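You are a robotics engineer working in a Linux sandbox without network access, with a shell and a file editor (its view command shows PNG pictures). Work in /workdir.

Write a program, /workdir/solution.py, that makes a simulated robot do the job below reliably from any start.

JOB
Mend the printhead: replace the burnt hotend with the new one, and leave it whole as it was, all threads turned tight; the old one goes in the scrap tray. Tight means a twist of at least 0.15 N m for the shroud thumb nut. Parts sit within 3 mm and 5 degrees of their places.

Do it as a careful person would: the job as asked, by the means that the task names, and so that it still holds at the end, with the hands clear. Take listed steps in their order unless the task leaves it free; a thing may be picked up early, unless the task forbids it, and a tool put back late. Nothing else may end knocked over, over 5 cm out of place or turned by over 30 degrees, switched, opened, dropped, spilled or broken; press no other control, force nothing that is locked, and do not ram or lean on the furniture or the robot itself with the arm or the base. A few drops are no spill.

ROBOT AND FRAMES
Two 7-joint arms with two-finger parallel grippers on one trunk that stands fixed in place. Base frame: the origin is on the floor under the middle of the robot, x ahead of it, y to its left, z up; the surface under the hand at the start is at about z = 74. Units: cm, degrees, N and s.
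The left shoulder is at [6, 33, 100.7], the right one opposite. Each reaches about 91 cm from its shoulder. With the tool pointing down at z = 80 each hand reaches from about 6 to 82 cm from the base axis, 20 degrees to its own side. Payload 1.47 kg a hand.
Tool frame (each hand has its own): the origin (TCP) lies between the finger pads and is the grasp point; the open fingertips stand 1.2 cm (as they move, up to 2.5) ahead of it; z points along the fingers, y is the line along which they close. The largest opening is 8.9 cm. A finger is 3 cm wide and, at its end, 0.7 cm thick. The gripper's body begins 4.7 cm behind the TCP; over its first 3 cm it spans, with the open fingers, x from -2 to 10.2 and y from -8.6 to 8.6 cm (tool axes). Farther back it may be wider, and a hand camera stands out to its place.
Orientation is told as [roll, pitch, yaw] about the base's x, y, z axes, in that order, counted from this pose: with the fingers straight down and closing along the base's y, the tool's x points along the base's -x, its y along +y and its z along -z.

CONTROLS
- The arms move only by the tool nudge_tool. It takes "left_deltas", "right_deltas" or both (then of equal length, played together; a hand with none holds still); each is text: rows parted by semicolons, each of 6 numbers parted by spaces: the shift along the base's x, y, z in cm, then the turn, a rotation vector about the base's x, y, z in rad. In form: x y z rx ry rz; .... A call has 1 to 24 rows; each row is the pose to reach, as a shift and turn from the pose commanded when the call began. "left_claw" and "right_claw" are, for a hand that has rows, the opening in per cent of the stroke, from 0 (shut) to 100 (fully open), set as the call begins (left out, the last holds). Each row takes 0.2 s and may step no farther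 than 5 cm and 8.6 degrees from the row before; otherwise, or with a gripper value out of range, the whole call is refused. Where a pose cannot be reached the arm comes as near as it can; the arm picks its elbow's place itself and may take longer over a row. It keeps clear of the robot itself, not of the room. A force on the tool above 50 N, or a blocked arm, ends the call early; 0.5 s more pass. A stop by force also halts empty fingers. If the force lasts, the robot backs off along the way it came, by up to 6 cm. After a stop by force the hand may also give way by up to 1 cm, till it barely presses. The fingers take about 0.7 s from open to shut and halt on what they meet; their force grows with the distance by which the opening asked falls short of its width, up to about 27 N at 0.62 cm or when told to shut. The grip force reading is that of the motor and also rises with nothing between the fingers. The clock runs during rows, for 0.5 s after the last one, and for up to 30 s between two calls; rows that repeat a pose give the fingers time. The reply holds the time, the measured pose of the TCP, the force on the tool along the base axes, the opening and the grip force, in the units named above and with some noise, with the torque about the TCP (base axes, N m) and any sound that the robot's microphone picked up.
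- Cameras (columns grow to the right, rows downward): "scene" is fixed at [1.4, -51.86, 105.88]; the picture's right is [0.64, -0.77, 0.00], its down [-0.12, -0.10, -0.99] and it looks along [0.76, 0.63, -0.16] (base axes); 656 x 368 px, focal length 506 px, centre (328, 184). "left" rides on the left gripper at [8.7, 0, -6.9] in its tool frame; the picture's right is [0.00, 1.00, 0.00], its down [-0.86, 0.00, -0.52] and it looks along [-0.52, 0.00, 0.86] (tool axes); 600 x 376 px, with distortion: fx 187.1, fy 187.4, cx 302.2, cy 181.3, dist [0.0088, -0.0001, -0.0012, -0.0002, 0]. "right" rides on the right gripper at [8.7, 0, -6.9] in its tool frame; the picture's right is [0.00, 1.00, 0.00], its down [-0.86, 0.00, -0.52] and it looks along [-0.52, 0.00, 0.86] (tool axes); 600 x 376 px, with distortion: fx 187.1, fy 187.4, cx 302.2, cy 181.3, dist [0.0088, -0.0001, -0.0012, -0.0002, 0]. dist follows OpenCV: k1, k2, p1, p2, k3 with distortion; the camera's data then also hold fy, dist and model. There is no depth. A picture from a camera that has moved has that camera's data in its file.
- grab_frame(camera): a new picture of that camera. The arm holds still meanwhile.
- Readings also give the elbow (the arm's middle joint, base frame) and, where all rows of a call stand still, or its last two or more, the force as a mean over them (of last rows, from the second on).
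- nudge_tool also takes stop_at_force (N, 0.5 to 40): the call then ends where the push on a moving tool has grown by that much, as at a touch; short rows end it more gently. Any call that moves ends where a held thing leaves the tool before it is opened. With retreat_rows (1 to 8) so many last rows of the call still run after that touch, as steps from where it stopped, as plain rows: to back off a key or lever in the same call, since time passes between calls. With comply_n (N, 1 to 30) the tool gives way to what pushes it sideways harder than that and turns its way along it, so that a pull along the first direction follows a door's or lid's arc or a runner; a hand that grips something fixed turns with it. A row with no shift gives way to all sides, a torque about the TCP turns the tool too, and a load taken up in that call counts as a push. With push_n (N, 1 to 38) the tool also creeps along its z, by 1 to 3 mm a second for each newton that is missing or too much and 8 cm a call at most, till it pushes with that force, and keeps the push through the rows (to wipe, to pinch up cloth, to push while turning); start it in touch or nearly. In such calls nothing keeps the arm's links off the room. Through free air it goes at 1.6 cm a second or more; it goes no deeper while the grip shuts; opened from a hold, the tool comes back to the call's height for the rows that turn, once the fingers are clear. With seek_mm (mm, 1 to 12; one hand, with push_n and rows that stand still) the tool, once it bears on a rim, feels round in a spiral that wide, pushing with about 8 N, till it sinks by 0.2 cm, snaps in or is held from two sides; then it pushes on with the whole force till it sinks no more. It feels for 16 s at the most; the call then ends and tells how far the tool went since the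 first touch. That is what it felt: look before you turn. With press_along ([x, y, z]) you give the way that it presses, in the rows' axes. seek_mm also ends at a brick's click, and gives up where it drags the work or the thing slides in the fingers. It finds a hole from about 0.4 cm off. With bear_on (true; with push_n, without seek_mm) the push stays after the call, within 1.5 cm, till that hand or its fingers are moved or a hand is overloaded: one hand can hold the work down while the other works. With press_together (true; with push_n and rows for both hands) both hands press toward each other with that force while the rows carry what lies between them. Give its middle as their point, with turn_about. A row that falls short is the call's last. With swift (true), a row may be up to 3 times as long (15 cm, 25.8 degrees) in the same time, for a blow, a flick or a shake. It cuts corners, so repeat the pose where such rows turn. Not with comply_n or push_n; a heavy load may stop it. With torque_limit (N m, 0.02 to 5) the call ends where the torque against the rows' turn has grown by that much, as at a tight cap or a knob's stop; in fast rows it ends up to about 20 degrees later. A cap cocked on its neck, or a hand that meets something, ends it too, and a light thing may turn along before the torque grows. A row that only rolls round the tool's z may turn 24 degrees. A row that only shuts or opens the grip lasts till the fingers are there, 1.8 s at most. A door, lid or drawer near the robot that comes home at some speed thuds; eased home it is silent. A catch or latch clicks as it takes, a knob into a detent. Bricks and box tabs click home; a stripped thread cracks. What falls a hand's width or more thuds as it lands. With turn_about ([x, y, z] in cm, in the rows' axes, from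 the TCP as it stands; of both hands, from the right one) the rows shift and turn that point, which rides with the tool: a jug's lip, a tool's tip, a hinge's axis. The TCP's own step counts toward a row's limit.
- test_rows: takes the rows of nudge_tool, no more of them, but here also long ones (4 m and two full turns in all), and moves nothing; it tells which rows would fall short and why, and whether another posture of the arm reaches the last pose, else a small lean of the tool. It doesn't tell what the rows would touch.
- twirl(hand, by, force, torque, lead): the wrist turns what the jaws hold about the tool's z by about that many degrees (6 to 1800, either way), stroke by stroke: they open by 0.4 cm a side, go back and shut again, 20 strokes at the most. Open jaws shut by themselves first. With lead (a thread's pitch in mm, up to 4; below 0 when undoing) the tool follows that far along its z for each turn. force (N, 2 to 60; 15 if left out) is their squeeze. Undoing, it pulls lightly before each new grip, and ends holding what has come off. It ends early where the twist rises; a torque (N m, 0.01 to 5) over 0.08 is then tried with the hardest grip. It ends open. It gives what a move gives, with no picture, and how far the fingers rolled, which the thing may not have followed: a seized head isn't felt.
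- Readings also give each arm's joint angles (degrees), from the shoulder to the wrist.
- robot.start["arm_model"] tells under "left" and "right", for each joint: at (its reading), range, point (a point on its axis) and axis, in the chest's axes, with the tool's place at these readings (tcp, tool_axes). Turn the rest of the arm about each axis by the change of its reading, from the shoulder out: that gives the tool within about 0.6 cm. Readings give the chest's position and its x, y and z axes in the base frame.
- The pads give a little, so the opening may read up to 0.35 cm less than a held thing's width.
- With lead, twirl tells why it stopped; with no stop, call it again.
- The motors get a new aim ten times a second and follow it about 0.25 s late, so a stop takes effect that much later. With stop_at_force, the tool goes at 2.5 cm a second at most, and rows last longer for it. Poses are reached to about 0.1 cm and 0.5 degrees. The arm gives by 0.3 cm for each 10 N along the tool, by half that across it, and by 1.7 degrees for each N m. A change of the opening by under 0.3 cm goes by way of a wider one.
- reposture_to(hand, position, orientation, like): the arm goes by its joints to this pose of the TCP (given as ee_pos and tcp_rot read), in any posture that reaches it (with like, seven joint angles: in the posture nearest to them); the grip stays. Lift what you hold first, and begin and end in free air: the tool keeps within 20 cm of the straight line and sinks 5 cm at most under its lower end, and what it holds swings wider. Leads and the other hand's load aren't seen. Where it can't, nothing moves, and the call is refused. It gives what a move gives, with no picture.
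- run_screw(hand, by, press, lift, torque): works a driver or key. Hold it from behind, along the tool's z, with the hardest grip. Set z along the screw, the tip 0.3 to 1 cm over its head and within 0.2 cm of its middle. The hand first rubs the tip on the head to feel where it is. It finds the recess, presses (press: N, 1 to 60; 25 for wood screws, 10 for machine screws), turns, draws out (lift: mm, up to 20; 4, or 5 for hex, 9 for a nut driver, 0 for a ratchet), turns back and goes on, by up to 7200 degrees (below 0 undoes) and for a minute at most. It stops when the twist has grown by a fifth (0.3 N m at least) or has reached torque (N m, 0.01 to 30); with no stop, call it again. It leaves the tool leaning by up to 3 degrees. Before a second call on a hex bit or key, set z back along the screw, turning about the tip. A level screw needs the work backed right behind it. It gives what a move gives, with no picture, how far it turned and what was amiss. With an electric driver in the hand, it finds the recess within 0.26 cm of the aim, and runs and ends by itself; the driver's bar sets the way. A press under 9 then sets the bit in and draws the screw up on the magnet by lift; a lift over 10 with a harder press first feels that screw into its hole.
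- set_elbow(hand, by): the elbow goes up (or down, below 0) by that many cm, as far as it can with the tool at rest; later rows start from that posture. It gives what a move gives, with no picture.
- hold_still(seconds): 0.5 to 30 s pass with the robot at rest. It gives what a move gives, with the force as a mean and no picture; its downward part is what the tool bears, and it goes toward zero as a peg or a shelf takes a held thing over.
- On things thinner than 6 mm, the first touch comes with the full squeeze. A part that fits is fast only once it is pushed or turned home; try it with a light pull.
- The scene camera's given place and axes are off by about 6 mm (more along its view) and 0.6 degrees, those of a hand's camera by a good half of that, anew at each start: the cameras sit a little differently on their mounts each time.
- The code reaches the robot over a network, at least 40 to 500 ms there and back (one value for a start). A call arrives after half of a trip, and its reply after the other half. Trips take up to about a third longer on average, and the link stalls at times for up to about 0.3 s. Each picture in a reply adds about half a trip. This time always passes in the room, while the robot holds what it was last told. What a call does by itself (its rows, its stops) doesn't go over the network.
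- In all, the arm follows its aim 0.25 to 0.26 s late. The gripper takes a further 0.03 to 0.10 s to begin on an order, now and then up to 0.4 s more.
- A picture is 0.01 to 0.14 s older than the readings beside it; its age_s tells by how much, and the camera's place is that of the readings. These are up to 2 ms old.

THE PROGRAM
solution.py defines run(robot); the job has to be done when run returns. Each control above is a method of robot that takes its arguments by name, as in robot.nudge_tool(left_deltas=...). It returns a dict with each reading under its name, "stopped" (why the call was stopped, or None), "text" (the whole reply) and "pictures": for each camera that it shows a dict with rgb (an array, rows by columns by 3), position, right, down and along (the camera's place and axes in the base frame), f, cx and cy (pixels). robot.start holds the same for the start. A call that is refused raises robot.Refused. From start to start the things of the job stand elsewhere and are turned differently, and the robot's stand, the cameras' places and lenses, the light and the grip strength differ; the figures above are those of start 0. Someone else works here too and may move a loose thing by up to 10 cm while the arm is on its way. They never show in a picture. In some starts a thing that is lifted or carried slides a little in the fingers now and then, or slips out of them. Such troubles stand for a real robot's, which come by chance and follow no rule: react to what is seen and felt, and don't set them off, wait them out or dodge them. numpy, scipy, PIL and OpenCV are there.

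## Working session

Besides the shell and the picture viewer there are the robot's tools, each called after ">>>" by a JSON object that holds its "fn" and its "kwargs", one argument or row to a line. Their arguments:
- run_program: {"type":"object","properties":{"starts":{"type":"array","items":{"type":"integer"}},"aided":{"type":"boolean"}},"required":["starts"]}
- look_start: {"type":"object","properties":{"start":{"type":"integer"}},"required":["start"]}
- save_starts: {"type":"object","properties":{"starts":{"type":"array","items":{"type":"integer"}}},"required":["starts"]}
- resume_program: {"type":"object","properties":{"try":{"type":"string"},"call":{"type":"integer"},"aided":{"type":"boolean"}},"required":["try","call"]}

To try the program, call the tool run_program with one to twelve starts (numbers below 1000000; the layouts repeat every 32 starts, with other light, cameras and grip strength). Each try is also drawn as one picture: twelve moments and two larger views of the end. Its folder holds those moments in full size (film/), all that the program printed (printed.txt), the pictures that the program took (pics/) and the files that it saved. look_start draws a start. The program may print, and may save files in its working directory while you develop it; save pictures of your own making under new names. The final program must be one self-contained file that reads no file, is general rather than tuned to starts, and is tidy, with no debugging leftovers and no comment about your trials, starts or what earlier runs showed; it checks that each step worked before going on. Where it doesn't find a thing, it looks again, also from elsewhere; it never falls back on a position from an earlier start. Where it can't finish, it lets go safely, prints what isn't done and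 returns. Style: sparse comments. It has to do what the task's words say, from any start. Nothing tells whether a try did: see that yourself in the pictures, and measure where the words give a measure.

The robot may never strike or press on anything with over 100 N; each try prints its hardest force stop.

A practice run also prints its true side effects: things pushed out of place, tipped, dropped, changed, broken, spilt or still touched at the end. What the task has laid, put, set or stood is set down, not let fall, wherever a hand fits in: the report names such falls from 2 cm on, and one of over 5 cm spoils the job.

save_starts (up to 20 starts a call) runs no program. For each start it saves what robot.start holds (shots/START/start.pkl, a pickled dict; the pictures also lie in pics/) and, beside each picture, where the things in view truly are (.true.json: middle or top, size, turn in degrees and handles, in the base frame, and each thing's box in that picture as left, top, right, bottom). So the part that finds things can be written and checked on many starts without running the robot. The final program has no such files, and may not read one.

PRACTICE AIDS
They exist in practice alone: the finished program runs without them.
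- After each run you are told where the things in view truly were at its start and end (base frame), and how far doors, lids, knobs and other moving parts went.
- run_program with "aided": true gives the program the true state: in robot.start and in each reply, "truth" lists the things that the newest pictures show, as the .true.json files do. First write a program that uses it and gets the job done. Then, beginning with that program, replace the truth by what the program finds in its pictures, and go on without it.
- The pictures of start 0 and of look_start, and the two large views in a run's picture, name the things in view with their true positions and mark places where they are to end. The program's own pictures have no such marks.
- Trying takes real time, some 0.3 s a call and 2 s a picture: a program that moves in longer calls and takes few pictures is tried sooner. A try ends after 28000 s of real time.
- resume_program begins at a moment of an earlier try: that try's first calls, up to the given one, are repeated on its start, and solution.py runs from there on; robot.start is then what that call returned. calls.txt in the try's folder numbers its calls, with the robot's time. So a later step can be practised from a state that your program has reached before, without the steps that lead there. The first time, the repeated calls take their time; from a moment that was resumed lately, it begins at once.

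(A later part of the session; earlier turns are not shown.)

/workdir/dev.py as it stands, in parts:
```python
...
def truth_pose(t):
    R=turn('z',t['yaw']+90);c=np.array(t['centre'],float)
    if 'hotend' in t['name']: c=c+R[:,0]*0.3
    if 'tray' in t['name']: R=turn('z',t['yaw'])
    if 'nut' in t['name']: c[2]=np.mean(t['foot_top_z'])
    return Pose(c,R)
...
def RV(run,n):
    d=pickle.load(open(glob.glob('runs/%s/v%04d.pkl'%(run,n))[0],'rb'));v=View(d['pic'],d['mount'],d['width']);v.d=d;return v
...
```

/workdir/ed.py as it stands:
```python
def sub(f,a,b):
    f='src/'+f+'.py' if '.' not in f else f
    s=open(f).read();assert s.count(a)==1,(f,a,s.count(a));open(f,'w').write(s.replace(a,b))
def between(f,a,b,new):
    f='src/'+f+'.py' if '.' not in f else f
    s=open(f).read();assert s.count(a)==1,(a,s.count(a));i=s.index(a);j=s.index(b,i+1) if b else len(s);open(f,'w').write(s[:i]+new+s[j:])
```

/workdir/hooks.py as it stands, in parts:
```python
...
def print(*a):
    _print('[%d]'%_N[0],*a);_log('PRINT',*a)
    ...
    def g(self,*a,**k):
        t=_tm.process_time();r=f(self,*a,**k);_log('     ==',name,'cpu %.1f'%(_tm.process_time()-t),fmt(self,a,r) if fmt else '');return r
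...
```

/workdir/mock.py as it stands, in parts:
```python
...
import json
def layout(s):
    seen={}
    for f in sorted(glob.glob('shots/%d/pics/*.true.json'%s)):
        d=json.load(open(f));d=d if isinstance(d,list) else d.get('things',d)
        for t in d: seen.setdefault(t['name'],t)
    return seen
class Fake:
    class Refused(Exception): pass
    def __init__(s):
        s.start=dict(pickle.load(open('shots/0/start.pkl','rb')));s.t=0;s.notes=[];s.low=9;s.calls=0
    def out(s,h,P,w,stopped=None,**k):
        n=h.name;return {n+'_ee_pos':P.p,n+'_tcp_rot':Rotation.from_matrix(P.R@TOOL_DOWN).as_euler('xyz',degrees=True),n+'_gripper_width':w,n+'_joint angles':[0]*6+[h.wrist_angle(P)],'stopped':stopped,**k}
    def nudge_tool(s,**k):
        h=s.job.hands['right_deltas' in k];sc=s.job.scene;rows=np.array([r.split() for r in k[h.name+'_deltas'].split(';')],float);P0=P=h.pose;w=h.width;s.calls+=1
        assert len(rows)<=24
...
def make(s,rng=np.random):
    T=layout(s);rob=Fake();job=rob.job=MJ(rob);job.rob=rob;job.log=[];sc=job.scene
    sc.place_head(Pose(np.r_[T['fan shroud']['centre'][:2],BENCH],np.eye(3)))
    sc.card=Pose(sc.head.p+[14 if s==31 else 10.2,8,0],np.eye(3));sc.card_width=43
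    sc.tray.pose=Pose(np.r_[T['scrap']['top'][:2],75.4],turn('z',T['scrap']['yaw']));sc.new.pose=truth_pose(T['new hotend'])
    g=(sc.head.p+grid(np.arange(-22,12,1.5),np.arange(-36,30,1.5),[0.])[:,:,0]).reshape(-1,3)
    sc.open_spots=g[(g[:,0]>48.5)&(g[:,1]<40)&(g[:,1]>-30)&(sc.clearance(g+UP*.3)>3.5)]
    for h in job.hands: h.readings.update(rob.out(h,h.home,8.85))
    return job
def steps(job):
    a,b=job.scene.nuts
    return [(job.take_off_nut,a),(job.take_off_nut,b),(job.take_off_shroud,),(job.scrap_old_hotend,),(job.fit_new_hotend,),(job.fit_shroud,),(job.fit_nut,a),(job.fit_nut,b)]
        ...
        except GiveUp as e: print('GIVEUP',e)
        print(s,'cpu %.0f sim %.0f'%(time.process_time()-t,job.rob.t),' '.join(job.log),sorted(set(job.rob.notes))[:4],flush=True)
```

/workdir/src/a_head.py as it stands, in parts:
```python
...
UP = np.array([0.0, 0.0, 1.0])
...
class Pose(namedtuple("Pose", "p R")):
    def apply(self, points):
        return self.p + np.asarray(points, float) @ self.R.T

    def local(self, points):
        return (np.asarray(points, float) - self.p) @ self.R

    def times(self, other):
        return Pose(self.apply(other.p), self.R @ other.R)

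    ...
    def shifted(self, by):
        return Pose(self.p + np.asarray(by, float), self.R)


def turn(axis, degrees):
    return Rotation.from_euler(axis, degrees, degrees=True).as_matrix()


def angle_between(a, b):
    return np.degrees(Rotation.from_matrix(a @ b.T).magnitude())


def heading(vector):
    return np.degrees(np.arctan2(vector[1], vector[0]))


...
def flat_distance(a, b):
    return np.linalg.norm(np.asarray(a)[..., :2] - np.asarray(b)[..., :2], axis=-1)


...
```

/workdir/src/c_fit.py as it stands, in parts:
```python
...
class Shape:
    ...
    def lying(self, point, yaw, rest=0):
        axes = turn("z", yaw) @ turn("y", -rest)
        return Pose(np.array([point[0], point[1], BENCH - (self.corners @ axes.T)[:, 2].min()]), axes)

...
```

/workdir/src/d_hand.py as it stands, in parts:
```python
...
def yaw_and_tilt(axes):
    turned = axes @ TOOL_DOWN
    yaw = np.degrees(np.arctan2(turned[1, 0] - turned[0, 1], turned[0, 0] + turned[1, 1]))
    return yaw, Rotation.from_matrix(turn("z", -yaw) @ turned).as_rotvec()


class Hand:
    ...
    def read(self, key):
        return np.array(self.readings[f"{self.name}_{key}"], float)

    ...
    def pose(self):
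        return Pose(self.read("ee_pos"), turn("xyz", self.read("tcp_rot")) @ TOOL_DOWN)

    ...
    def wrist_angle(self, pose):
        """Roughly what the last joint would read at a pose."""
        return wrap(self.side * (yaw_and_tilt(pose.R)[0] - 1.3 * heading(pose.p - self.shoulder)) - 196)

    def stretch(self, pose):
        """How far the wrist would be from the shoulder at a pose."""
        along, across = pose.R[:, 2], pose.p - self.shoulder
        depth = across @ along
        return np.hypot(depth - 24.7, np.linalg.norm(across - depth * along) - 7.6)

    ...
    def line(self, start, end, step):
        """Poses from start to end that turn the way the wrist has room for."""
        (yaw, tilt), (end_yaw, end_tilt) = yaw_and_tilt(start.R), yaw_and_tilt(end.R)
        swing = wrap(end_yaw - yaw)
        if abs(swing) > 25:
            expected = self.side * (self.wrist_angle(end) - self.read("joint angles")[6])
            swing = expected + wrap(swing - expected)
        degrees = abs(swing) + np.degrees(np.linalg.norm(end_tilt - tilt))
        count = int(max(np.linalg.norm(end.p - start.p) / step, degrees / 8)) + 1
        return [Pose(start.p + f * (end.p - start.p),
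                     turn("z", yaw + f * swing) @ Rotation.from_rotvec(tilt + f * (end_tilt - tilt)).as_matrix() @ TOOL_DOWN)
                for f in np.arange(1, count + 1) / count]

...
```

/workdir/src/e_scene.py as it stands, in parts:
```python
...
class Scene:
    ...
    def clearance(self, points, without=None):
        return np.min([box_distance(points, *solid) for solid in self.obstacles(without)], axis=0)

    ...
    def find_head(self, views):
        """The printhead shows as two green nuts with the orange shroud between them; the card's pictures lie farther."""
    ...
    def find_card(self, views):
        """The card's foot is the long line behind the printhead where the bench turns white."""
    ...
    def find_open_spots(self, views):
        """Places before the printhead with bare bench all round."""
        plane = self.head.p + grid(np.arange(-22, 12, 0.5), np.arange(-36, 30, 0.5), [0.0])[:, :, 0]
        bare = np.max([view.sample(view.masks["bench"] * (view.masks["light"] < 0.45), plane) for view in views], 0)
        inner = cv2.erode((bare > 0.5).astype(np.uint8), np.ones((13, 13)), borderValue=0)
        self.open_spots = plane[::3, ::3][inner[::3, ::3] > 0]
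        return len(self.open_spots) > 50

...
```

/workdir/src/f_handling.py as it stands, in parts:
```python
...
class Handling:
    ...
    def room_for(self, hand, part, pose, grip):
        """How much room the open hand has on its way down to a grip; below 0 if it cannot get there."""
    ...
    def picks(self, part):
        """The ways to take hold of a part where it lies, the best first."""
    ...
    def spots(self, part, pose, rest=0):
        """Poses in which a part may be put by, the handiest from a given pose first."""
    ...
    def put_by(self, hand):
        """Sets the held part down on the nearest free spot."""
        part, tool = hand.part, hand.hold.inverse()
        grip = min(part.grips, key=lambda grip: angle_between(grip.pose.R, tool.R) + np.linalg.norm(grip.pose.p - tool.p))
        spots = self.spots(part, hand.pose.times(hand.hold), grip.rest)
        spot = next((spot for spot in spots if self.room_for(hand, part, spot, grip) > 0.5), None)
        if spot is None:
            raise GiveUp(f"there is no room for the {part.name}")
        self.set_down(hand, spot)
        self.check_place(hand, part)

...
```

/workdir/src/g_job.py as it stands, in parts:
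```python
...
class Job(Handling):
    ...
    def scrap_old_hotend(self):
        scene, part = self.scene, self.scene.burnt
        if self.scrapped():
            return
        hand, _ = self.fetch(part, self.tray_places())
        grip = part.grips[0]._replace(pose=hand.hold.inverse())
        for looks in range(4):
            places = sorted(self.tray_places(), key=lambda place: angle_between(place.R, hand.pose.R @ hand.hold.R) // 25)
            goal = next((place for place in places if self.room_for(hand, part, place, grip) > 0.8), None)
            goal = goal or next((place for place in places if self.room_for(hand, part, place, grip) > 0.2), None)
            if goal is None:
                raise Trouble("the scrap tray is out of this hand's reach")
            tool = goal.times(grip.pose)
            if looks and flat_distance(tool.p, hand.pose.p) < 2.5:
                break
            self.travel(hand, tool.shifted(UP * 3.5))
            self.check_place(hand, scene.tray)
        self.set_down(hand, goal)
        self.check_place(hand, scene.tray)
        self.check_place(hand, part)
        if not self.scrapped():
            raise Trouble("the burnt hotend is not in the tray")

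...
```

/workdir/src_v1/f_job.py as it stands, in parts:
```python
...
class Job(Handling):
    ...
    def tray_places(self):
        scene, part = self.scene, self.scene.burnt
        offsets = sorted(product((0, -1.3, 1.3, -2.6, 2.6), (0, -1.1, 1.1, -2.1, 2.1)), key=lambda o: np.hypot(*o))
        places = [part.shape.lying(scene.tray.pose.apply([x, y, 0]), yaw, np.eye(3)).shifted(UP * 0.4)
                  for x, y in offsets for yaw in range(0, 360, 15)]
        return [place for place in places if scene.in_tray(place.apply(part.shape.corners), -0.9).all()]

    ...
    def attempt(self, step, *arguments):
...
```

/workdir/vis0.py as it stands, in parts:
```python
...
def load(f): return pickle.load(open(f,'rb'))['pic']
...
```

>>> {"fn": "run_program", "kwargs": {
  "starts": [87,88,89,90,91,92,93,94],
  "aided": true
}}

```text
start 87: the program ran to its end; ended at 36 s after 20 calls; force stops 0; side effects: none; picture: runs/021_start87/film.png
truly, at the start (base frame, cm): new hotend middle [55.5, 4.9, 75.1], turned -92.0 degrees; fan shroud middle [66.5, 10.5, 79.1], turned -90.0 degrees; shroud thumb nut middle [66.5, 15.3, 80.4], turned -90.0 degrees; shroud thumb nut middle [66.5, 5.7, 80.4], turned -90.0 degrees; burnt hotend middle [66.2, 10.5, 78.0], turned -90.0 degrees; scrap top [60.3, -14.4, 74.4], turned -39.0 degrees; scrap tray middle [60.3, -14.4, 75.4], turned -39.0 degrees
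truly, at the end (base frame, cm): new hotend middle [55.5, 4.9, 75.1], turned -92.0 degrees; fan shroud middle [66.5, 10.5, 79.1], turned -90.0 degrees; shroud thumb nut middle [66.5, 15.3, 80.4], turned -90.0 degrees; shroud thumb nut middle [66.5, 5.7, 80.4], turned -90.0 degrees; burnt hotend middle [66.2, 10.5, 78.0], turned -90.0 degrees; scrap top [60.3, -14.4, 74.4], turned -39.0 degrees; scrap tray middle [60.3, -14.4, 75.4], turned -39.0 degrees; stepper driver module middle [44.2, 60.0, 75.9], turned -90.0 degrees; stepper driver module middle [48.4, 60.0, 75.9], turned 90.0 degrees; stepper driver module middle [44.2, 64.5, 75.9], turned 90.0 degrees; stepper driver module middle [48.4, 64.5, 75.9], turned -90.0 degrees
[17] The printhead is mended.

start 88: the program ran to its end; ended at 38 s after 20 calls; force stops 0; side effects: none; picture: runs/021_start88/film.png
truly, at the start (base frame, cm): new hotend middle [59.7, -1.8, 75.1], turned -30.0 degrees; fan shroud middle [71.5, 20.5, 79.1], turned -90.0 degrees; shroud thumb nut middle [71.5, 25.3, 80.4], turned -90.0 degrees; shroud thumb nut middle [71.5, 15.7, 80.4], turned -90.0 degrees; burnt hotend middle [71.2, 20.5, 78.0], turned -90.0 degrees; scrap top [75.2, 1.4, 74.4], turned 101.0 degrees
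truly, at the end (base frame, cm): new hotend middle [59.7, -1.8, 75.1], turned -30.0 degrees; fan shroud middle [71.5, 20.5, 79.1], turned -90.0 degrees; shroud thumb nut middle [71.5, 25.3, 80.4], turned -90.0 degrees; shroud thumb nut middle [71.5, 15.7, 80.4], turned -90.0 degrees; burnt hotend middle [71.2, 20.5, 78.0], turned -90.0 degrees; scrap top [75.2, 1.4, 74.4], turned 101.0 degrees
[17] The printhead is mended.

start 89: the program ran to its end; ended at 40 s after 22 calls; force stops 0; side effects: none; picture: runs/021_start89/film.png
truly, at the start (base frame, cm): new hotend middle [58.4, -4.6, 75.1], turned -65.0 degrees; fan shroud middle [71.5, 20.5, 79.1], turned -90.0 degrees; shroud thumb nut middle [71.5, 25.3, 80.4], turned -90.0 degrees; shroud thumb nut middle [71.5, 15.7, 80.4], turned -90.0 degrees; burnt hotend middle [71.2, 20.5, 78.0], turned -90.0 degrees; scrap top [77.4, -1.8, 74.4], turned -128.0 degrees; scrap tray middle [77.4, -1.8, 75.4], turned -128.0 degrees
truly, at the end (base frame, cm): new hotend middle [58.4, -4.6, 75.1], turned -65.0 degrees; fan shroud middle [71.5, 20.5, 79.1], turned -90.0 degrees; shroud thumb nut middle [71.5, 25.3, 80.4], turned -90.0 degrees; shroud thumb nut middle [71.5, 15.7, 80.4], turned -90.0 degrees; burnt hotend middle [71.2, 20.5, 78.0], turned -90.0 degrees; scrap top [77.4, -1.8, 74.4], turned -128.0 degrees
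[19] The printhead is mended.

start 90: the program ran to its end; ended at 42 s after 20 calls; force stops 0; side effects: none; picture: runs/021_start90/film.png
truly, at the start (base frame, cm): new hotend middle [63.7, 33.2, 75.1], turned 53.0 degrees; fan shroud middle [71.5, 20.5, 79.1], turned -90.0 degrees; shroud thumb nut middle [71.5, 25.3, 80.4], turned -90.0 degrees; shroud thumb nut middle [71.5, 15.7, 80.4], turned -90.0 degrees; burnt hotend middle [71.2, 20.5, 78.0], turned -90.0 degrees; scrap top [63.6, 1.6, 74.4], turned 153.0 degrees; scrap tray middle [63.6, 1.6, 75.4], turned 153.0 degrees
truly, at the end (base frame, cm): new hotend middle [63.7, 33.2, 75.1], turned 53.0 degrees; fan shroud middle [71.5, 20.5, 79.1], turned -90.0 degrees; shroud thumb nut middle [71.5, 25.3, 80.4], turned -90.0 degrees; shroud thumb nut middle [71.5, 15.7, 80.4], turned -90.0 degrees; burnt hotend middle [71.2, 20.5, 78.0], turned -90.0 degrees; scrap top [63.6, 1.6, 74.4], turned 153.0 degrees
[17] The printhead is mended.

start 91: the program ran to its end; ended at 38 s after 20 calls; force stops 0; side effects: none; picture: runs/021_start91/film.png
truly, at the start (base frame, cm): new hotend middle [65.0, 24.8, 75.1], turned 12.0 degrees; fan shroud middle [66.5, 10.5, 79.1], turned -90.0 degrees; shroud thumb nut middle [66.5, 15.3, 80.4], turned -90.0 degrees; shroud thumb nut middle [66.5, 5.7, 80.4], turned -90.0 degrees; burnt hotend middle [66.2, 10.5, 78.0], turned -90.0 degrees; scrap top [75.8, -13.8, 74.4], turned -119.0 degrees; scrap tray middle [75.8, -13.8, 75.4], turned -119.0 degrees
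truly, at the end (base frame, cm): new hotend middle [65.0, 24.8, 75.1], turned 12.0 degrees; fan shroud middle [66.5, 10.5, 79.1], turned -90.0 degrees; shroud thumb nut middle [66.5, 15.3, 80.4], turned -90.0 degrees; shroud thumb nut middle [66.5, 5.7, 80.4], turned -90.0 degrees; burnt hotend middle [66.2, 10.5, 78.0], turned -90.0 degrees; scrap top [75.8, -13.8, 74.4], turned -119.0 degrees
[17] The printhead is mended.

start 92: the program ran to its end; ended at 41 s after 20 calls; force stops 0; side effects: none; picture: runs/021_start92/film.png
truly, at the start (base frame, cm): new hotend middle [56.6, 4.9, 75.1], turned -137.0 degrees; fan shroud middle [66.5, 15.5, 79.1], turned -90.0 degrees; shroud thumb nut middle [66.5, 20.3, 80.4], turned -90.0 degrees; shroud thumb nut middle [66.5, 10.7, 80.4], turned -90.0 degrees; burnt hotend middle [66.2, 15.5, 78.0], turned -90.0 degrees; scrap top [69.7, -7.6, 74.4], turned -91.0 degrees
truly, at the end (base frame, cm): new hotend middle [56.6, 4.9, 75.1], turned -137.0 degrees; fan shroud middle [66.5, 15.5, 79.1], turned -90.0 degrees; shroud thumb nut middle [66.5, 20.3, 80.4], turned -90.0 degrees; shroud thumb nut middle [66.5, 10.7, 80.4], turned -90.0 degrees; burnt hotend middle [66.2, 15.5, 78.0], turned -90.0 degrees; scrap top [69.7, -7.6, 74.4], turned -91.0 degrees
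[17] The printhead is mended.

start 93: the program ran to its end; ended at 36 s after 20 calls; force stops 0; side effects: none; picture: runs/021_start93/film.png
truly, at the start (base frame, cm): new hotend middle [49.0, -14.3, 75.1], turned -179.0 degrees; fan shroud middle [66.5, 5.5, 79.1], turned -90.0 degrees; shroud thumb nut middle [66.5, 10.3, 80.4], turned -90.0 degrees; shroud thumb nut middle [66.5, 0.7, 80.4], turned -90.0 degrees; burnt hotend middle [66.2, 5.5, 78.0], turned -90.0 degrees; scrap top [61.4, -11.5, 74.4], turned 82.0 degrees; scrap tray middle [61.4, -11.5, 75.4], turned 82.0 degrees
truly, at the end (base frame, cm): new hotend middle [49.0, -14.3, 75.1], turned -179.0 degrees; fan shroud middle [66.5, 5.5, 79.1], turned -90.0 degrees; shroud thumb nut middle [66.5, 10.3, 80.4], turned -90.0 degrees; shroud thumb nut middle [66.5, 0.7, 80.4], turned -90.0 degrees; burnt hotend middle [66.2, 5.5, 78.0], turned -90.0 degrees; scrap top [61.4, -11.5, 74.4], turned 82.0 degrees; stepper driver module middle [44.2, 55.0, 75.9], turned -90.0 degrees; stepper driver module middle [44.2, 59.5, 75.9], turned 90.0 degrees; scrap tray middle [61.4, -11.5, 75.4], turned 82.0 degrees; stepper driver module middle [44.2, 64.0, 75.9], turned -90.0 degrees
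[17] The printhead is mended.

start 94: the program ran to its end; ended at 35 s after 20 calls; force stops 0; side effects: none; picture: runs/021_start94/film.png
truly, at the start (base frame, cm): new hotend middle [63.8, 33.4, 75.1], turned 50.0 degrees; fan shroud middle [66.5, 20.5, 79.1], turned -90.0 degrees; shroud thumb nut middle [66.5, 25.3, 80.4], turned -90.0 degrees; shroud thumb nut middle [66.5, 15.7, 80.4], turned -90.0 degrees; burnt hotend middle [66.2, 20.5, 78.0], turned -90.0 degrees; scrap top [78.9, -2.8, 74.4], turned -70.0 degrees; scrap tray middle [78.9, -2.8, 75.4], turned -70.0 degrees
truly, at the end (base frame, cm): new hotend middle [63.8, 33.4, 75.1], turned 50.0 degrees; fan shroud middle [66.5, 20.5, 79.1], turned -90.0 degrees; shroud thumb nut middle [66.5, 25.3, 80.4], turned -90.0 degrees; shroud thumb nut middle [66.5, 15.7, 80.4], turned -90.0 degrees; burnt hotend middle [66.2, 20.5, 78.0], turned -90.0 degrees; scrap top [78.9, -2.8, 74.4], turned -70.0 degrees; bed carriage middle [58.0, -57.5, 74.9], turned -88.0 degrees
[17] The printhead is mended.
```

```bash
cd /workdir; cat > mklay.py <<'EOF'
from dev import *
import re
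lay={}
for r in sorted(glob.glob('runs/019_*')+glob.glob('runs/02[01]_*'),key=lambda r:int(r.split('start')[1])):
    s=int(r.split('start')[1])-64;L=open(r+'/log.txt').read();T={}
    fs=sorted(glob.glob(r+'/v*.pkl'))
    for f in fs:
        for t in pickle.load(open(f,'rb'))['truth'] or []: T.setdefault(t['name'],t)
    V=[RV(r[5:],int(f[-8:-4])) for f in fs[:2]]
    S=Scene();S.find_head(V);S.find_card(V);S.find_open_spots(V)
    nums=lambda k:[float(x) for x in re.findall(r'-?\d+\.\d+',[l for l in L.splitlines() if k in l][0])]
    c=nums('== calib');v=nums('== survey')
    card=Pose(np.array(v[1:4]),turn('z',v[4]));lf=card.local(T['leaflet']['centre'])
    e=lambda i,n:(np.round(np.hypot(*(np.array(v[i:i+2])-truth_pose(T[n]).p[:2])),1).item(),round((v[i+3]-heading(truth_pose(T[n]).R[:,0])+(90 if 'tray' in n else 180))%(180 if 'tray' in n else 360)-(90 if 'tray' in n else 180))) if len(v)>i+3 else None
    print(s,'looks',len(fs),'head',np.round(np.array(c[1:3])-T['fan shroud']['centre'][:2],2),c[4],'mnt',c[7:10],'card',lf[:2].round(1),round(T['leaflet']['yaw']+90-v[4]),'w%.0f'%v[7],'tray',e(8,'scrap tray'),'new',e(14,'new hotend'),'spots',len(S.open_spots))
    lay[s]=dict(T=T,card=tuple(card),cw=v[7],spots=S.open_spots)
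pickle.dump(lay,open('lay.pkl','wb'))
EOF
python3 mklay.py
```

```text
0 looks 8 head [-0.02  0.06] -0.3 mnt [0.114, 0.102, 0.736] card [9.5 0.2] 0 w42 tray (1.1, 0) new (0.3, -1) spots 443
1 looks 8 head [0.07 0.04] -0.2 mnt [-0.279, 0.006, 0.235] card [ 9.1 -0.4] 0 w43 tray (0.5, 0) new (0.1, -2) spots 432
2 looks 8 head [-0.04  0.07] -0.0 mnt [0.119, 0.493, -0.028] card [ 9.6 -0.2] 0 w43 tray (0.1, -1) new (0.6, 1) spots 354
3 looks 8 head [0.03 0.04] -0.5 mnt [-0.126, 0.218, -0.212] card [9.1 0.1] 1 w43 tray (0.1, 0) new (0.3, 0) spots 497
4 looks 8 head [-0.05  0.02] -0.2 mnt [0.037, 0.063, 0.22] card [ 9.2 -0.1] 0 w42 tray (0.3, 1) new (0.2, 0) spots 393
5 looks 8 head [ 0.06 -0.05] 0.4 mnt [0.4, -0.034, -0.036] card [ 9.2 -1. ] 0 w42 tray (0.8, 1) new (0.8, 0) spots 392
6 looks 8 head [-0.03  0.07] 0.4 mnt [-0.24, -0.263, 0.186] card [9.1 0.1] 0 w43 tray (0.4, 1) new (0.4, -1) spots 394
7 looks 8 head [0.03 0.05] 0.2 mnt [-0.218, -0.251, 0.099] card [ 9.1 -0.6] 0 w42 tray (0.6, 0) new (0.3, 3) spots 446
8 looks 8 head [0.02 0.  ] -0.1 mnt [0.047, 0.185, -0.683] card [ 9.  -0.1] 0 w43 tray (0.6, 0) new (0.4, -4) spots 385
9 looks 8 head [0.04 0.03] -0.2 mnt [0.229, -0.058, 0.241] card [9.1 0.4] 1 w43 tray (0.2, 0) new (0.4, 0) spots 352
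10 looks 8 head [0.   0.01] -0.2 mnt [0.092, -0.034, 0.212] card [ 9.2 -0.3] 0 w42 tray (0.6, 0) new (0.2, 4) spots 337
11 looks 8 head [-0.05  0.04] 0.1 mnt [-0.041, 0.115, 0.154] card [ 9.2 -0.2] 0 w43 tray (0.8, 0) new (0.7, 2) spots 439
12 looks 8 head [0.03 0.07] 0.2 mnt [0.193, -0.169, 0.67] card [ 9.  -0.1] 0 w43 tray (0.4, 0) new (0.2, -1) spots 328
13 looks 8 head [0.02 0.01] -0.1 mnt [0.031, 0.128, 0.417] card [8.6 0. ] 0 w42 tray (0.4, -1) new (0.3, 0) spots 417
14 looks 8 head [-0.01  0.05] 0.1 mnt [0.122, 0.053, -0.083] card [ 9.4 -0.5] 0 w42 tray (0.1, 0) new (0.2, -4) spots 375
15 looks 8 head [0.   0.08] 0.3 mnt [0.375, 0.17, -0.162] card [ 9.6 -5.3] 0 w51 tray (0.2, 0) new (0.9, 1) spots 355
16 looks 8 head [-0.04  0.02] -0.1 mnt [-0.12, -0.06, -0.172] card [ 8.9 -0.4] 1 w43 tray (0.4, 0) new (0.3, -1) spots 309
17 looks 8 head [0.   0.06] 0.2 mnt [0.271, -0.129, -0.301] card [8.9 0.2] -1 w42 tray (0.4, 0) new (0.7, 0) spots 341
18 looks 8 head [-0.01  0.02] 0.3 mnt [0.227, 0.305, 0.282] card [9.2 0.1] -1 w42 tray (0.7, 1) new (0.6, 2) spots 390
19 looks 8 head [-0.03  0.  ] 0.2 mnt [-0.073, -0.166, -0.297] card [ 9.2 -0.1] 0 w42 tray (0.2, 1) new (0.2, 0) spots 357
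20 looks 8 head [0.03 0.02] -0.0 mnt [-0.042, -0.218, -0.054] card [ 8.6 -0.4] 0 w43 tray (0.4, 0) new (0.4, -4) spots 346
21 looks 8 head [0.02 0.01] -0.1 mnt [-0.099, -0.215, -0.091] card [ 9.2 -0.1] 0 w43 tray (0.7, 0) new (0.5, 1) spots 436
22 looks 8 head [-0.05  0.08] -0.2 mnt [-0.027, -0.192, 1.611] card [ 9.3 -0.6] 1 w42 tray (0.5, 0) new (1.0, 2) spots 484
23 looks 8 head [-0.03  0.06] -0.0 mnt [-0.318, -0.102, 0.805] card [ 9.5 -0. ] 0 w43 tray (0.1, 0) new (0.7, 2) spots 331
24 looks 8 head [ 0.03 -0.04] 0.2 mnt [-0.132, 0.357, -0.035] card [ 9.1 -0.5] -1 w42 tray (0.1, 1) new (0.4, 2) spots 420
25 looks 8 head [ 0.04 -0.04] -0.3 mnt [-0.011, 0.05, 0.696] card [ 8.7 -0.6] 0 w43 tray (0.3, 0) new (0.6, 0) spots 419
26 looks 8 head [-0.03  0.04] -0.0 mnt [-0.114, 0.128, 0.282] card [ 9.  -0.3] 0 w42 tray (0.5, 0) new (0.4, 4) spots 347
27 looks 8 head [0.04 0.03] 0.5 mnt [0.177, 0.151, 0.416] card [ 9.5 -0.8] 0 w42 tray (0.0, -1) new (0.4, 0) spots 449
28 looks 8 head [0.02 0.06] -0.0 mnt [-0.022, -0.18, -0.146] card [ 9.3 -0.5] 1 w43 tray (0.4, 0) new (0.2, -2) spots 352
29 looks 8 head [-0.01 -0.03] -0.1 mnt [-0.104, -0.432, -0.658] card [9.  0.3] 0 w43 tray (0.7, 1) new (0.2, 0) spots 361
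30 looks 8 head [0.03 0.05] -0.1 mnt [0.33, -0.055, -0.672] card [ 9.2 -0.3] 1 w43 tray (0.1, 0) new (0.5, 4) spots 459
31 looks 8 head [ 0.   -0.02] 0.3 mnt [-0.323, 0.116, 0.035] card [9.1 0.1] -1 w42 tray (0.4, 0) new None spots 382
```

```bash
cd /workdir && cat > /tmp/e.py <<'EOF'
from ed import *
between('mock.py','def layout(s):','class Fake','''LAY=pickle.load(open('lay.pkl','rb'))
def layout(s): return LAY[s]['T']
''')
sub('mock.py',"""    sc.card=Pose(sc.head.p+[14 if s==31 else 10.2,8,0],np.eye(3));sc.card_width=43
""","""    sc.card=Pose(*LAY[s]['card']);sc.card_width=LAY[s]['cw']
""")
between('mock.py',"    g=(sc.head.p+grid","    for h in job.hands","    sc.open_spots=LAY[s]['spots']\n")
sub('mock.py',"T['scrap']['top'][:2],75.4],turn('z',T['scrap']['yaw'])","T['scrap tray']['centre'][:2],75.4],turn('z',T['scrap tray']['yaw'])")
EOF
python3 /tmp/e.py; (python3 mock.py $(seq 0 15) > /tmp/m1 2>&1 & python3 mock.py $(seq 16 31) > /tmp/m2 2>&1; wait); cat /tmp/m1 /tmp/m2
```

```text
0 cpu 4 sim 217 fL bL bR nL fL tL tL []
1 cpu 5 sim 217 fL bL bR(0, 14, 0) nL fL tL tL []
2 cpu 4 sim 194 fL bL bL(0, -14, 0) nL fL tL tL []
3 cpu 4 sim 212 fL bL bR(0, -25, 0) nL fL tL tL []
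4 cpu 3 sim 212 fL bL bR nL fL tL tL []
5 cpu 3 sim 174 fL bL nL fL tL tL []
6 cpu 4 sim 227 fL bL bR nL fL tL tL ['J7 wrap']
7 cpu 4 sim 216 fL bL bR(0, 14, 0) nL fL tL tL []
8 cpu 3 sim 196 fL bL nL nL fL tL tL []
9 cpu 4 sim 215 fL bL bR nL fL tL tL []
10 cpu 3 sim 183 fL bL nL fL tL tL []
11 cpu 4 sim 216 fL bL bR(0, 14, 0) nL fL tL tL []
12 cpu 4 sim 180 fL bL nL fL tL tL []
13 cpu 4 sim 217 fL bL bR nL fL tL tL []
14 cpu 3 sim 196 fL bL bL(0, 14, 0) nL fL tL tL []
15 cpu 4 sim 219 fL bL bR nL fL tL tL []
16 cpu 3 sim 173 fL bL nL fL tL tL []
17 cpu 5 sim 218 fL bL bR nL fL tL tL []
18 cpu 4 sim 225 fL bL bR nL fL tL tL ['J7 wrap']
19 cpu 4 sim 174 fL bL nL fL tL tL []
20 cpu 3 sim 180 fL bL nL fL tL tL []
21 cpu 4 sim 236 fL bL bR nL nL fL tL tL []
22 cpu 4 sim 213 fL bL bR(0, -25, 0) nL fL tL tL []
23 cpu 3 sim 169 fL bL nL fL tL tL []
24 cpu 3 sim 197 fL bL bL(0, 14, 0) nL fL tL tL []
25 cpu 3 sim 216 fL bL bR(0, -14, 0) nL fL tL tL []
26 cpu 3 sim 180 fL bL nL fL tL tL []
27 cpu 4 sim 214 fL bL bR nL fL tL tL []
28 cpu 4 sim 190 fL bL bL(0, -14, 0) nL fL tL tL []
29 cpu 4 sim 179 fL bL nL fL tL tL []
30 cpu 3 sim 203 fL bL bL(0, 25, 0) nL fL tL tL []
31 cpu 3 sim 200 fL bL nL(0, 0, -0.9) nL fL tL tL []
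```

```bash
cd /workdir && grep -n -B7 "slipped" runs/018_start3/log.txt runs/018_start22/log.txt | grep -v truth | cut -c1-220 | sed 's/runs.018_start//; s/.log.txt//' | head -40; cat > /tmp/d.py <<'EOF'
from mock import *
o=Fake.nudge_tool
def n(s,**k):
    h=s.job.hands['right_deltas' in k];a=len(s.notes);P=h.pose;r=o(s,**k)
    if len(s.notes)>a: print(h.name,h.part and h.part.name,P.p.round(1),round(yaw_and_tilt(P.R)[0]),round(h.wrist_angle(P)),'->',r[h.name+'_ee_pos'].round(1),r[h.name+'_tcp_rot'].round(),round(r[h.name+'_joint angles'][6]))
    return r
Fake.nudge_tool=n
for s in (6,18):
    job=make(s)
    for st in steps(job): job.attempt(*st)
EOF
python3 /tmp/d.py
```

```text
3-179- 107  508.3 l nudge 9 [56.09, -9.42, 77.26] y119.6 t[-0.3, 0.0] w 4.2 F [-0.3, -0.9, -0.5] J7 -15.3 {'force': 5.0}  
3-180- 108  509.5 l nudge 2 [56.09, -9.41, 77.27] y119.6 t[-0.3, 0.0] w 2.19 F [0.0, 0.5, -0.2] J7 -15.3 {'claw': 0.0}  
3-181- 109 look left
3-183-        fit blue [56.51, -10.13, 75.1] y-60.4 t[0.3, -0.0] moved [0.1, -0.18, 0.0] score 0.80
3-184-     == seen_hold cpu 0.1 [0.84, 0.0, 2.17]
3-185- 110  512.0 l nudge 5 [55.92, -9.44, 84.95] y119.6 t[-0.3, 0.0] w 0.02 F [-0.1, -0.3, 1.5] J7 -15.7   stopped in row 5 (left hand): the held thing left the tool; the commanded pose is now the 
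3:186:PRINT Trying again: the new hotend slipped out of the fingers.
--
3-310- 183  618.5 l nudge 1 [71.0, 28.36, 77.12] y90.7 t[0.1, 0.1] w 4.25 F [-1.0, 0.2, -0.3] J7 -77.9   
3-311- 184  619.8 l nudge 2 [70.99, 28.36, 77.12] y90.7 t[0.1, 0.1] w 2.16 F [-0.1, -0.3, -0.1] J7 -77.9 {'claw': 0.0}  
3-312- 185 look left
3-314-        fit green [70.98, 28.47, 74.85] y0.7 t[-0.1, 0.1] moved [-0.0, 0.1, -0.0] score 0.38
3-315-     == seen_hold cpu 0.1 [0.06, -0.03, 2.27]
3-316- 186  622.1 l nudge 5 [70.95, 28.42, 84.68] y90.7 t[0.1, 0.1] w 0.0 F [-0.2, 0.9, -0.4] J7 -78.8   stopped in row 5 (left hand): the held thing left the tool; the commanded pose is now the mea
3:317:PRINT Trying again: the thumb nut slipped out of the fingers.
--
22-87-  43  231.6 l nudge 1 [66.45, 5.72, 82.53] y89.3 t[0.2, 0.3] w 4.29 F [-0.4, 0.5, 0.1] J7 -59.1   
22-88-  44  296.9 l twirl 1 [66.51, 5.76, 82.79] y-30.2 t[-0.7, -0.2] w 3.3 F [-0.4, 0.6, -0.1] J7 163.3 {'by': -1800.0, 'lead': -0.8, 'force': 40.0} -960.0 
22-89-  45  370.2 l twirl 1 [66.5, 5.72, 82.94] y-30.6 t[-0.5, -0.7] w 3.3 F [0.0, 0.2, -0.5] J7 163.2 {'by': -1800.0, 'lead': -0.8, 'force': 40.0} -900.0 
22-90-  46  400.9 l twirl 1 [66.55, 5.68, 83.47] y-30.5 t[-0.3, -0.8] w 2.2 F [0.7, -1.0, 0.5] J7 163.5 {'by': -1800.0, 'lead': -0.8, 'force': 40.0} -360.0 it has come off its thread and is still he
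22-91-  47  401.9 l nudge 2 [66.55, 5.68, 83.46] y-30.5 t[-0.3, -0.8] w 2.2 F [-0.3, -0.2, 0.3] J7 163.5 {'claw': 0.0}  
22-92-  48  404.5 l nudge 10 [66.49, 5.73, 85.36] y-30.5 t[-0.3, -0.8] w 2.2 F [-0.6, 0.1, -0.5] J7 163.8 {'force': 12.0}  
22-93-  49  406.2 l nudge 5 [56.61, 5.93, 83.05] y-30.6 t[0.1, -0.1] w 0.0 F [0.6, 1.1, 0.0] J7 166.6   
22:94:PRINT Trying again: the thumb nut slipped out of the fingers.
left thumb nut [66.5 -4.3 85.3] -30 175 -> [ 61.5 -11.7  79.7] [  0.   0. -15.] -161
left thumb nut [66.5 -4.3 85.3] -30 175 -> [ 61.5 -11.6  79.7] [  0.   0. -15.] -161
right burnt hotend [65.3 -8.1 83.7] 10 -176 -> [ 70.4 -19.1  81.3] [ 0.  0. 15.] 165
```

```bash
cd /workdir && cat > /tmp/e.py <<'EOF'
from ed import *
sub('d_hand','''        if abs(swing) > 25:
            expected = self.side * (self.wrist_angle(end) - self.read("joint angles")[6])
''','''        if abs(swing) > 25 or flat_distance(start.p, end.p) > 6:
            expected = self.side * self.wrist_travel(end)
''')
sub('d_hand','''    def stretch(self, pose):''','''    def wrist_travel(self, pose):
        return self.wrist_angle(pose) - self.read("joint angles")[6]

    def stretch(self, pose):''')
sub('f_handling','''        spot = next((spot for spot in spots if self.room_for(hand, part, spot, grip) > 0.5), None)
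''','''        spots = (spot for spot in spots if abs(hand.wrist_travel(spot.times(tool))) < 190)
        spot = next((spot for spot in spots if self.room_for(hand, part, spot, grip) > 0.5), None)
''')
sub('g_job','''key=lambda place: angle_between(place.R, hand.pose.R @ hand.hold.R) // 25)''','''key=lambda place: abs(hand.wrist_travel(place.times(grip.pose))) // 40)''')
EOF
python3 /tmp/e.py; cat > mock2.py <<'EOF'
"""random drop poses: does the planner get the part home?"""
from mock import *
import io,contextlib
def settle_on_head(sc,part,P):
    for z in np.arange(9,0,-.1):
        Q=Pose(np.r_[P.p[:2],P.p[2]+z],P.R)
        if sc.clearance(Q.apply(part.shape.points),part).min()<0: return Q.shifted(UP*.12)
    return P
seed=int(sys.argv[1]);bad=0
for i in range(seed,seed+int(sys.argv[2])):
    rng=np.random.default_rng(i);s=int(rng.integers(32));job=make(s);sc=job.scene;S=steps(job)
    k=int(rng.choice([3,4,5,6,7]));part={3:sc.burnt,4:sc.new,5:sc.shroud,6:sc.nuts[0],7:sc.nuts[1]}[k]
    for st in S[:k]: job.attempt(*st)
    rest=int(rng.choice(part.shape.rests))
    xy=sc.head.p+[rng.uniform(-14,5),rng.uniform(-13,13),0]
    P=part.shape.lying(xy,rng.uniform(0,360),rest);P=settle_on_head(sc,part,P)
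    part.pose,part.seated,part.missing=P,False,True;job.log.clear();job.rob.notes.clear();job.rob.t=0;t=time.process_time()
    b=io.StringIO()
    with contextlib.redirect_stdout(b):
        try: job.attempt(*S[k]);res='ok'
        except GiveUp as e: res='GIVEUP '+str(e)[:20]
    print(i,'L%d'%s,part.name,rest,sc.head.local(P.p).round(1),'yaw %d'%(heading(P.R[:,1])-90),res,'cpu %.0f sim %.0f'%(time.process_time()-t,job.rob.t),' '.join(job.log).replace(', ',',')[:90],sorted(set(job.rob.notes))[:2],set(l[14:] for l in b.getvalue().splitlines() if 'not yet' not in l) or '',flush=True)
EOF
(timeout 560 python3 mock2.py 0 30 > /tmp/m1 2>&1 & timeout 560 python3 mock2.py 30 30 > /tmp/m2 2>&1; wait); cat /tmp/m1 /tmp/m2
```

```text
0 L27 thumb nut 90 [-13.2 -12.6   1.1] yaw -67 ok cpu 2 sim 73 tL(90,-25,0) tL [] 
1 L15 fan shroud 180 [-11.3  11.7   1.4] yaw -247 ok cpu 2 sim 103 fL(180,-25,0) fL(90,-25,0) fL [] 
2 L26 new hotend 0 [-8.3  8.2  1.1] yaw 33 ok cpu 0 sim 36 nL [] 
3 L25 burnt hotend 0 [-9.5  7.8  1.1] yaw -150 ok cpu 1 sim 38 bL(0,-25,0) [] 
4 L23 thumb nut 180 [  4.5 -10.9   0.8] yaw -141 ok cpu 4 sim 143 tL(180,-25,0) tL(90,0,0) tL(90,-25,0) tL ['reach'] 
5 L21 thumb nut 0 [-4.2 -5.6  1.3] yaw 19 ok cpu 2 sim 61 tL tL [] 
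6 L14 fan shroud 90 [-7.  -3.3  2.3] yaw -4 ok cpu 2 sim 67 fL(90,-25,0) fL [] 
7 L30 thumb nut 180 [ 0.7 -7.1  3.6] yaw -251 ok cpu 5 sim 165 tL(180,0,0) tL(180,-25,0) tL(90,0,0) tL(90,-25,0) tL [] 
8 L23 new hotend 0 [ 4.8 -4.7  3.8] yaw -76 ok cpu 1 sim 51 nL nL [] 
9 L13 thumb nut 180 [-2.5  7.2  1.3] yaw -102 ok cpu 4 sim 168 tL(180,0,0) tL(180,-25,0) tL(90,0,0) tL(90,-25,0) tL [] 
10 L24 thumb nut 0 [ 1.7 -9.1  0.8] yaw -175 ok cpu 1 sim 32 tL [] 
11 L4 burnt hotend 0 [-4.5  2.6  3.5] yaw 10 ok cpu 2 sim 55 bL bL(0,25,0) [] 
12 L19 new hotend 0 [ 4.  -8.1  3.5] yaw 64 ok cpu 1 sim 58 nL nL [] 
13 L28 thumb nut 180 [ 1.4 -6.2  6.4] yaw 27 ok cpu 5 sim 169 tL(180,0,0) tL(180,-25,0) tL(90,0,0) tL(90,-25,0) tL ['reach'] 
14 L4 thumb nut 90 [-0.6  9.4  1.1] yaw -129 ok cpu 2 sim 94 tL(-90,0,0.9) tL(90,-25,0) tL [] 
15 L29 thumb nut 180 [ -7.5 -11.8   3.7] yaw -154 ok cpu 6 sim 157 tL(180,0,-0.9) tL(180,-25,0) tL(90,0,0) tL(90,-25,0) tL [] 
16 L17 fan shroud 180 [-12.2  -3.9   1.4] yaw -136 ok cpu 4 sim 108 fL(180,-25,0) fL(90,-25,0) fL [] 
17 L23 thumb nut 0 [-3.4 -3.4  1.3] yaw 77 ok cpu 2 sim 57 tL(0,0,0.9) tL [] 
18 L28 new hotend 0 [-0.4 -5.7  6.3] yaw 29 ok cpu 1 sim 62 nL nL [] 
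19 L18 fan shroud 90 [ -8.8 -11.4   2.3] yaw -248 ok cpu 3 sim 98 fL(90,0,0) fL(90,-25,0) fL ['reach'] 
20 L28 new hotend 0 [-5.2 -9.8  1.1] yaw -171 ok cpu 1 sim 40 nL [] 
21 L9 thumb nut 90 [ -0.5 -10.7   1.1] yaw -132 ok cpu 3 sim 95 tL(-90,0,0) tL(90,-25,0) tL [] 
22 L24 new hotend 0 [-10.2 -10.7   1.1] yaw -124 ok cpu 1 sim 35 nL [] 
23 L1 thumb nut 90 [-11.6 -10.    1.1] yaw -124 ok cpu 3 sim 91 tL(-90,0,0) tL(90,-25,0) tL [] 
24 L12 new hotend 0 [-6.3  1.9  1.1] yaw -177 ok cpu 1 sim 59 nL nL [] 
25 L16 burnt hotend 0 [-14.   -7.4   1.1] yaw -227 ok cpu 1 sim 32 bL [] 
26 L27 fan shroud 90 [-12.7   5.5   2.3] yaw -67 ok cpu 2 sim 74 fL(90,-25,0) fL [] 
27 L0 thumb nut 0 [-11.7  -4.6   0.8] yaw -24 ok cpu 1 sim 30 tL [] 
28 L21 thumb nut 0 [  0.5 -12.2   0.8] yaw 18 ok cpu 1 sim 29 tL [] 
29 L29 burnt hotend 0 [-4.4  0.5  1.5] yaw -264 GIVEUP the step failed agai cpu 5 sim 103  [] {'there is no way to move the burnt hotend.'}
30 L3 new hotend 0 [ -5.8 -10.6   1.1] yaw -146 ok cpu 1 sim 63 nL(0,0,0.9) nL [] 
31 L17 thumb nut 90 [-1.2 -0.7  7.6] yaw -116 ok cpu 4 sim 126 tL(-90,0,0) tL(-90,0,0) tL(90,-25,0) tL [] 
32 L28 burnt hotend 0 [-3.1 -3.2  3.8] yaw -243 ok cpu 1 sim 59 bL(0,0,0.9) bR [] 
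33 L28 fan shroud 90 [ 3.3 -6.4  5. ] yaw -148 ok cpu 2 sim 90 fL(-90,0,0.9) fL(90,-25,0) fL [] 
34 L2 burnt hotend 0 [ 2.6 -6.7  3.8] yaw -125 GIVEUP the step failed agai cpu 4 sim 104  [] {'there is no way to move the burnt hotend.'}
35 L3 new hotend 0 [-5.3 11.3  1.1] yaw -19 ok cpu 0 sim 41 nL [] 
36 L12 burnt hotend 0 [-6.4 10.2  1.1] yaw -214 GIVEUP the step failed agai cpu 3 sim 107  [] {'there is no way to move the burnt hotend.'}
37 L5 thumb nut 90 [-12.7   5.3   1.1] yaw -245 ok cpu 2 sim 66 tL(90,-25,0) tL [] 
38 L7 fan shroud 0 [-0.3  3.5  6.5] yaw -24 ok cpu 1 sim 62 fL fL [] 
39 L31 fan shroud 0 [-11.4  -5.    1.4] yaw -151 ok cpu 0 sim 28 fL [] 
40 L17 thumb nut 0 [  3.9 -11.4   0.8] yaw -111 ok cpu 2 sim 74 tR tL ['reach'] 
41 L21 thumb nut 180 [-11.6   8.5   0.8] yaw -54 ok cpu 4 sim 131 tL(180,-25,0) tL(90,0,0) tL(90,-25,0) tL [] 
42 L2 thumb nut 90 [2.3 5.1 3.8] yaw 33 ok cpu 3 sim 119 tL(90,0,0.9) tL(-90,0,0) tL(90,-25,0) tL [] 
43 L16 thumb nut 90 [-13.6   8.8   1.1] yaw -148 ok cpu 2 sim 66 tL(90,-25,0) tL [] 
44 L21 burnt hotend 0 [-9.1 -2.4  3.9] yaw -11 GIVEUP the step failed agai cpu 4 sim 103  [] {'there is no way to move the burnt hotend.'}
45 L29 fan shroud 180 [0.5 8.1 7. ] yaw -176 ok cpu 3 sim 137 fL(180,0,0) fL(180,-25,0) fL(90,-25,0) fL [] 
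46 L16 thumb nut 0 [-8.8  3.2  0.8] yaw -23 ok cpu 1 sim 29 tL [] 
47 L3 thumb nut 90 [ -5.2 -10.3   1.1] yaw -11 ok cpu 3 sim 97 tL(-90,0,0) tL(90,-25,0) tL [] 
48 L4 new hotend 0 [-2.7  0.4  4.4] yaw -109 ok cpu 1 sim 60 nL nL [] 
49 L1 new hotend 0 [-2.7 -2.8  4.1] yaw -135 ok cpu 1 sim 67 nL(0,0,-0.9) nL [] 
50 L25 thumb nut 180 [-3.6 12.3  0.8] yaw 85 ok cpu 3 sim 136 tL(180,-25,0) tL(90,0,0) tL(90,-25,0) tL [] 
51 L12 thumb nut 180 [-9.2 -7.2  0.8] yaw -76 ok cpu 5 sim 128 tL(180,-25,0) tL(90,0,0) tL(90,-25,0) tL [] 
52 L30 thumb nut 0 [ -4.1 -12.8   0.8] yaw -161 ok cpu 1 sim 33 tL [] 
53 L24 burnt hotend 0 [-0.3 -4.4  6.3] yaw -24 ok cpu 2 sim 51 bL bL(0,-14,0) [] 
54 L9 new hotend 0 [ -4.1 -10.9   1.1] yaw -152 ok cpu 1 sim 48 nL [] 
55 L30 thumb nut 180 [-9.9 -7.   0.8] yaw -182 ok cpu 4 sim 132 tL(180,-25,0) tL(90,0,0) tL(90,-25,0) tL [] 
56 L11 thumb nut 90 [4.6 5.8 3.8] yaw -164 ok cpu 3 sim 133 tL(90,0,0) tL(90,0,0) tL(90,-25,0) tL [] 
57 L2 thumb nut 180 [ 2.  -4.2  6.4] yaw -218 ok cpu 5 sim 162 tL(180,0,-0.9) tL(180,-25,0) tL(90,0,0) tL(90,-25,0) tL [] 
58 L16 new hotend 0 [ 2.7 -6.7  3.8] yaw 75 ok cpu 1 sim 57 nL(0,0,-0.9) nL ['reach'] 
59 L25 fan shroud 180 [-11.8  -3.2   1.4] yaw 67 ok cpu 3 sim 108 fL(180,-25,0) fL(90,-25,0) fL [] 
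```

```bash
cd /workdir && cat > /tmp/d.py <<'EOF'
from mock import *
src=open('mock2.py').read();exec(src[src.index('def settle'):src.index('seed=')])
for i in (29,34,36,44):
    rng=np.random.default_rng(i);s=int(rng.integers(32));job=make(s);sc=job.scene;S=steps(job)
    k=int(rng.choice([3,4,5,6,7]));part={3:sc.burnt,4:sc.new,5:sc.shroud,6:sc.nuts[0],7:sc.nuts[1]}[k]
    for st in S[:k]: job.attempt(*st)
    rest=int(rng.choice(part.shape.rests))
    xy=sc.head.p+[rng.uniform(-14,5),rng.uniform(-13,13),0]
    P=part.shape.lying(xy,rng.uniform(0,360),rest);P=settle_on_head(sc,part,P)
    part.pose,part.seated,part.missing=P,False,False
    pk=job.picks(part);print(i,len(pk),[(round(p.cost,1),p.hand.name[0],p.grip[2:]) for p in pk[:5]])
    print('   ',[(p.name[0],sc.head.local(p.pose.p).round(1)) for p in sc.parts+[sc.tray]])
    G=job.tray_places();print('    ends',[(h.name[0],g[2:]) for h,g in product(job.hands,part.grips) if g.offset==0 and any(job.room_for(h,part,x,g)>.35 for x in G)])
    print('    spots',len(list(job.spots(part,P))))
EOF
python3 /tmp/d.py
```

```text
29 0 []
    [('b', array([-4.4,  0.5,  1.5])), ('n', array([-17.5, -20.1,   1.1])), ('f', array([-10.7,   6.2,   1.4])), ('t', array([-0.2, 12.2,  0.8])), ('t', array([-9.2, -4.3,  0.8])), ('s', array([ -5.1, -17. ,   1.4]))]
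    ends [('l', (0, 0, 0)), ('l', (0, 14, 0)), ('l', (0, -14, 0)), ('l', (0, 25, 0)), ('l', (0, -25, 0)), ('l', (0, 0, 0)), ('l', (0, 14, 0)), ('l', (0, -14, 0)), ('l', (0, 25, 0)), ('l', (0, -25, 0)), ('r', (0, 0, 0)), ('r', (0, 14, 0)), ('r', (0, -14, 0)), ('r', (0, 25, 0)), ('r', (0, -25, 0)), ('r', (0, 0, 0)), ('r', (0, 14, 0)), ('r', (0, -14, 0)), ('r', (0, 25, 0)), ('r', (0, -25, 0))]
    spots 3991
34 0 []
    [('b', array([ 2.6, -6.7,  3.8])), ('n', array([-8.6, -9.2,  1.1])), ('f', array([-10.6,   3. ,   1.4])), ('t', array([-0.1, 12. ,  0.8])), ('t', array([ -0.1, -12. ,   0.8])), ('s', array([ -4. , -26.1,   1.4]))]
    ends [('l', (0, 14, 0)), ('l', (0, -14, 0)), ('l', (0, 25, 0)), ('l', (0, -25, 0)), ('l', (0, 14, 0)), ('l', (0, -14, 0)), ('l', (0, 25, 0)), ('l', (0, -25, 0)), ('r', (0, 0, 0)), ('r', (0, 14, 0)), ('r', (0, -14, 0)), ('r', (0, 25, 0)), ('r', (0, -25, 0)), ('r', (0, 0, 0)), ('r', (0, 14, 0)), ('r', (0, -14, 0)), ('r', (0, 25, 0)), ('r', (0, -25, 0))]
    spots 3385
36 0 []
    [('b', array([-6.4, 10.2,  1.1])), ('n', array([-5.3, 13.8,  1.1])), ('f', array([-11.9,   5.6,   1.4])), ('t', array([ 1.6, 11.6,  0.8])), ('t', array([-8.9, -1.9,  0.8])), ('s', array([ -5. , -18.6,   1.4]))]
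    ends [('l', (0, 0, 0)), ('l', (0, 14, 0)), ('l', (0, -14, 0)), ('l', (0, 25, 0)), ('l', (0, -25, 0)), ('l', (0, 0, 0)), ('l', (0, 14, 0)), ('l', (0, -14, 0)), ('l', (0, 25, 0)), ('l', (0, -25, 0)), ('r', (0, 0, 0)), ('r', (0, 14, 0)), ('r', (0, -14, 0)), ('r', (0, 25, 0)), ('r', (0, -25, 0)), ('r', (0, 0, 0)), ('r', (0, 14, 0)), ('r', (0, -14, 0)), ('r', (0, 25, 0)), ('r', (0, -25, 0))]
    spots 3311
44 50 [(np.float64(0.2), 'l', (0, 0, 0)), (np.float64(1.3), 'r', (0, 0, 0)), (np.float64(1.4), 'r', (0, 0, 0)), (np.float64(1.9), 'l', (0, 0, 0)), (np.float64(2.0), 'l', (0, 14, 0))]
    [('b', array([-9.1, -2.4,  3.9])), ('n', array([ 3.7, -9.7,  1.2])), ('f', array([-9.8,  0.4,  1.4])), ('t', array([ 0.7, 12.4,  0.8])), ('t', array([ -2.3, -11.6,   0.8])), ('s', array([  8.9, -24.4,   1.4]))]
    ends [('r', (0, 0, 0)), ('r', (0, 14, 0)), ('r', (0, -14, 0)), ('r', (0, 25, 0)), ('r', (0, -25, 0)), ('r', (0, 0, 0)), ('r', (0, 14, 0)), ('r', (0, -14, 0)), ('r', (0, 25, 0)), ('r', (0, -25, 0))]
    spots 6120
```

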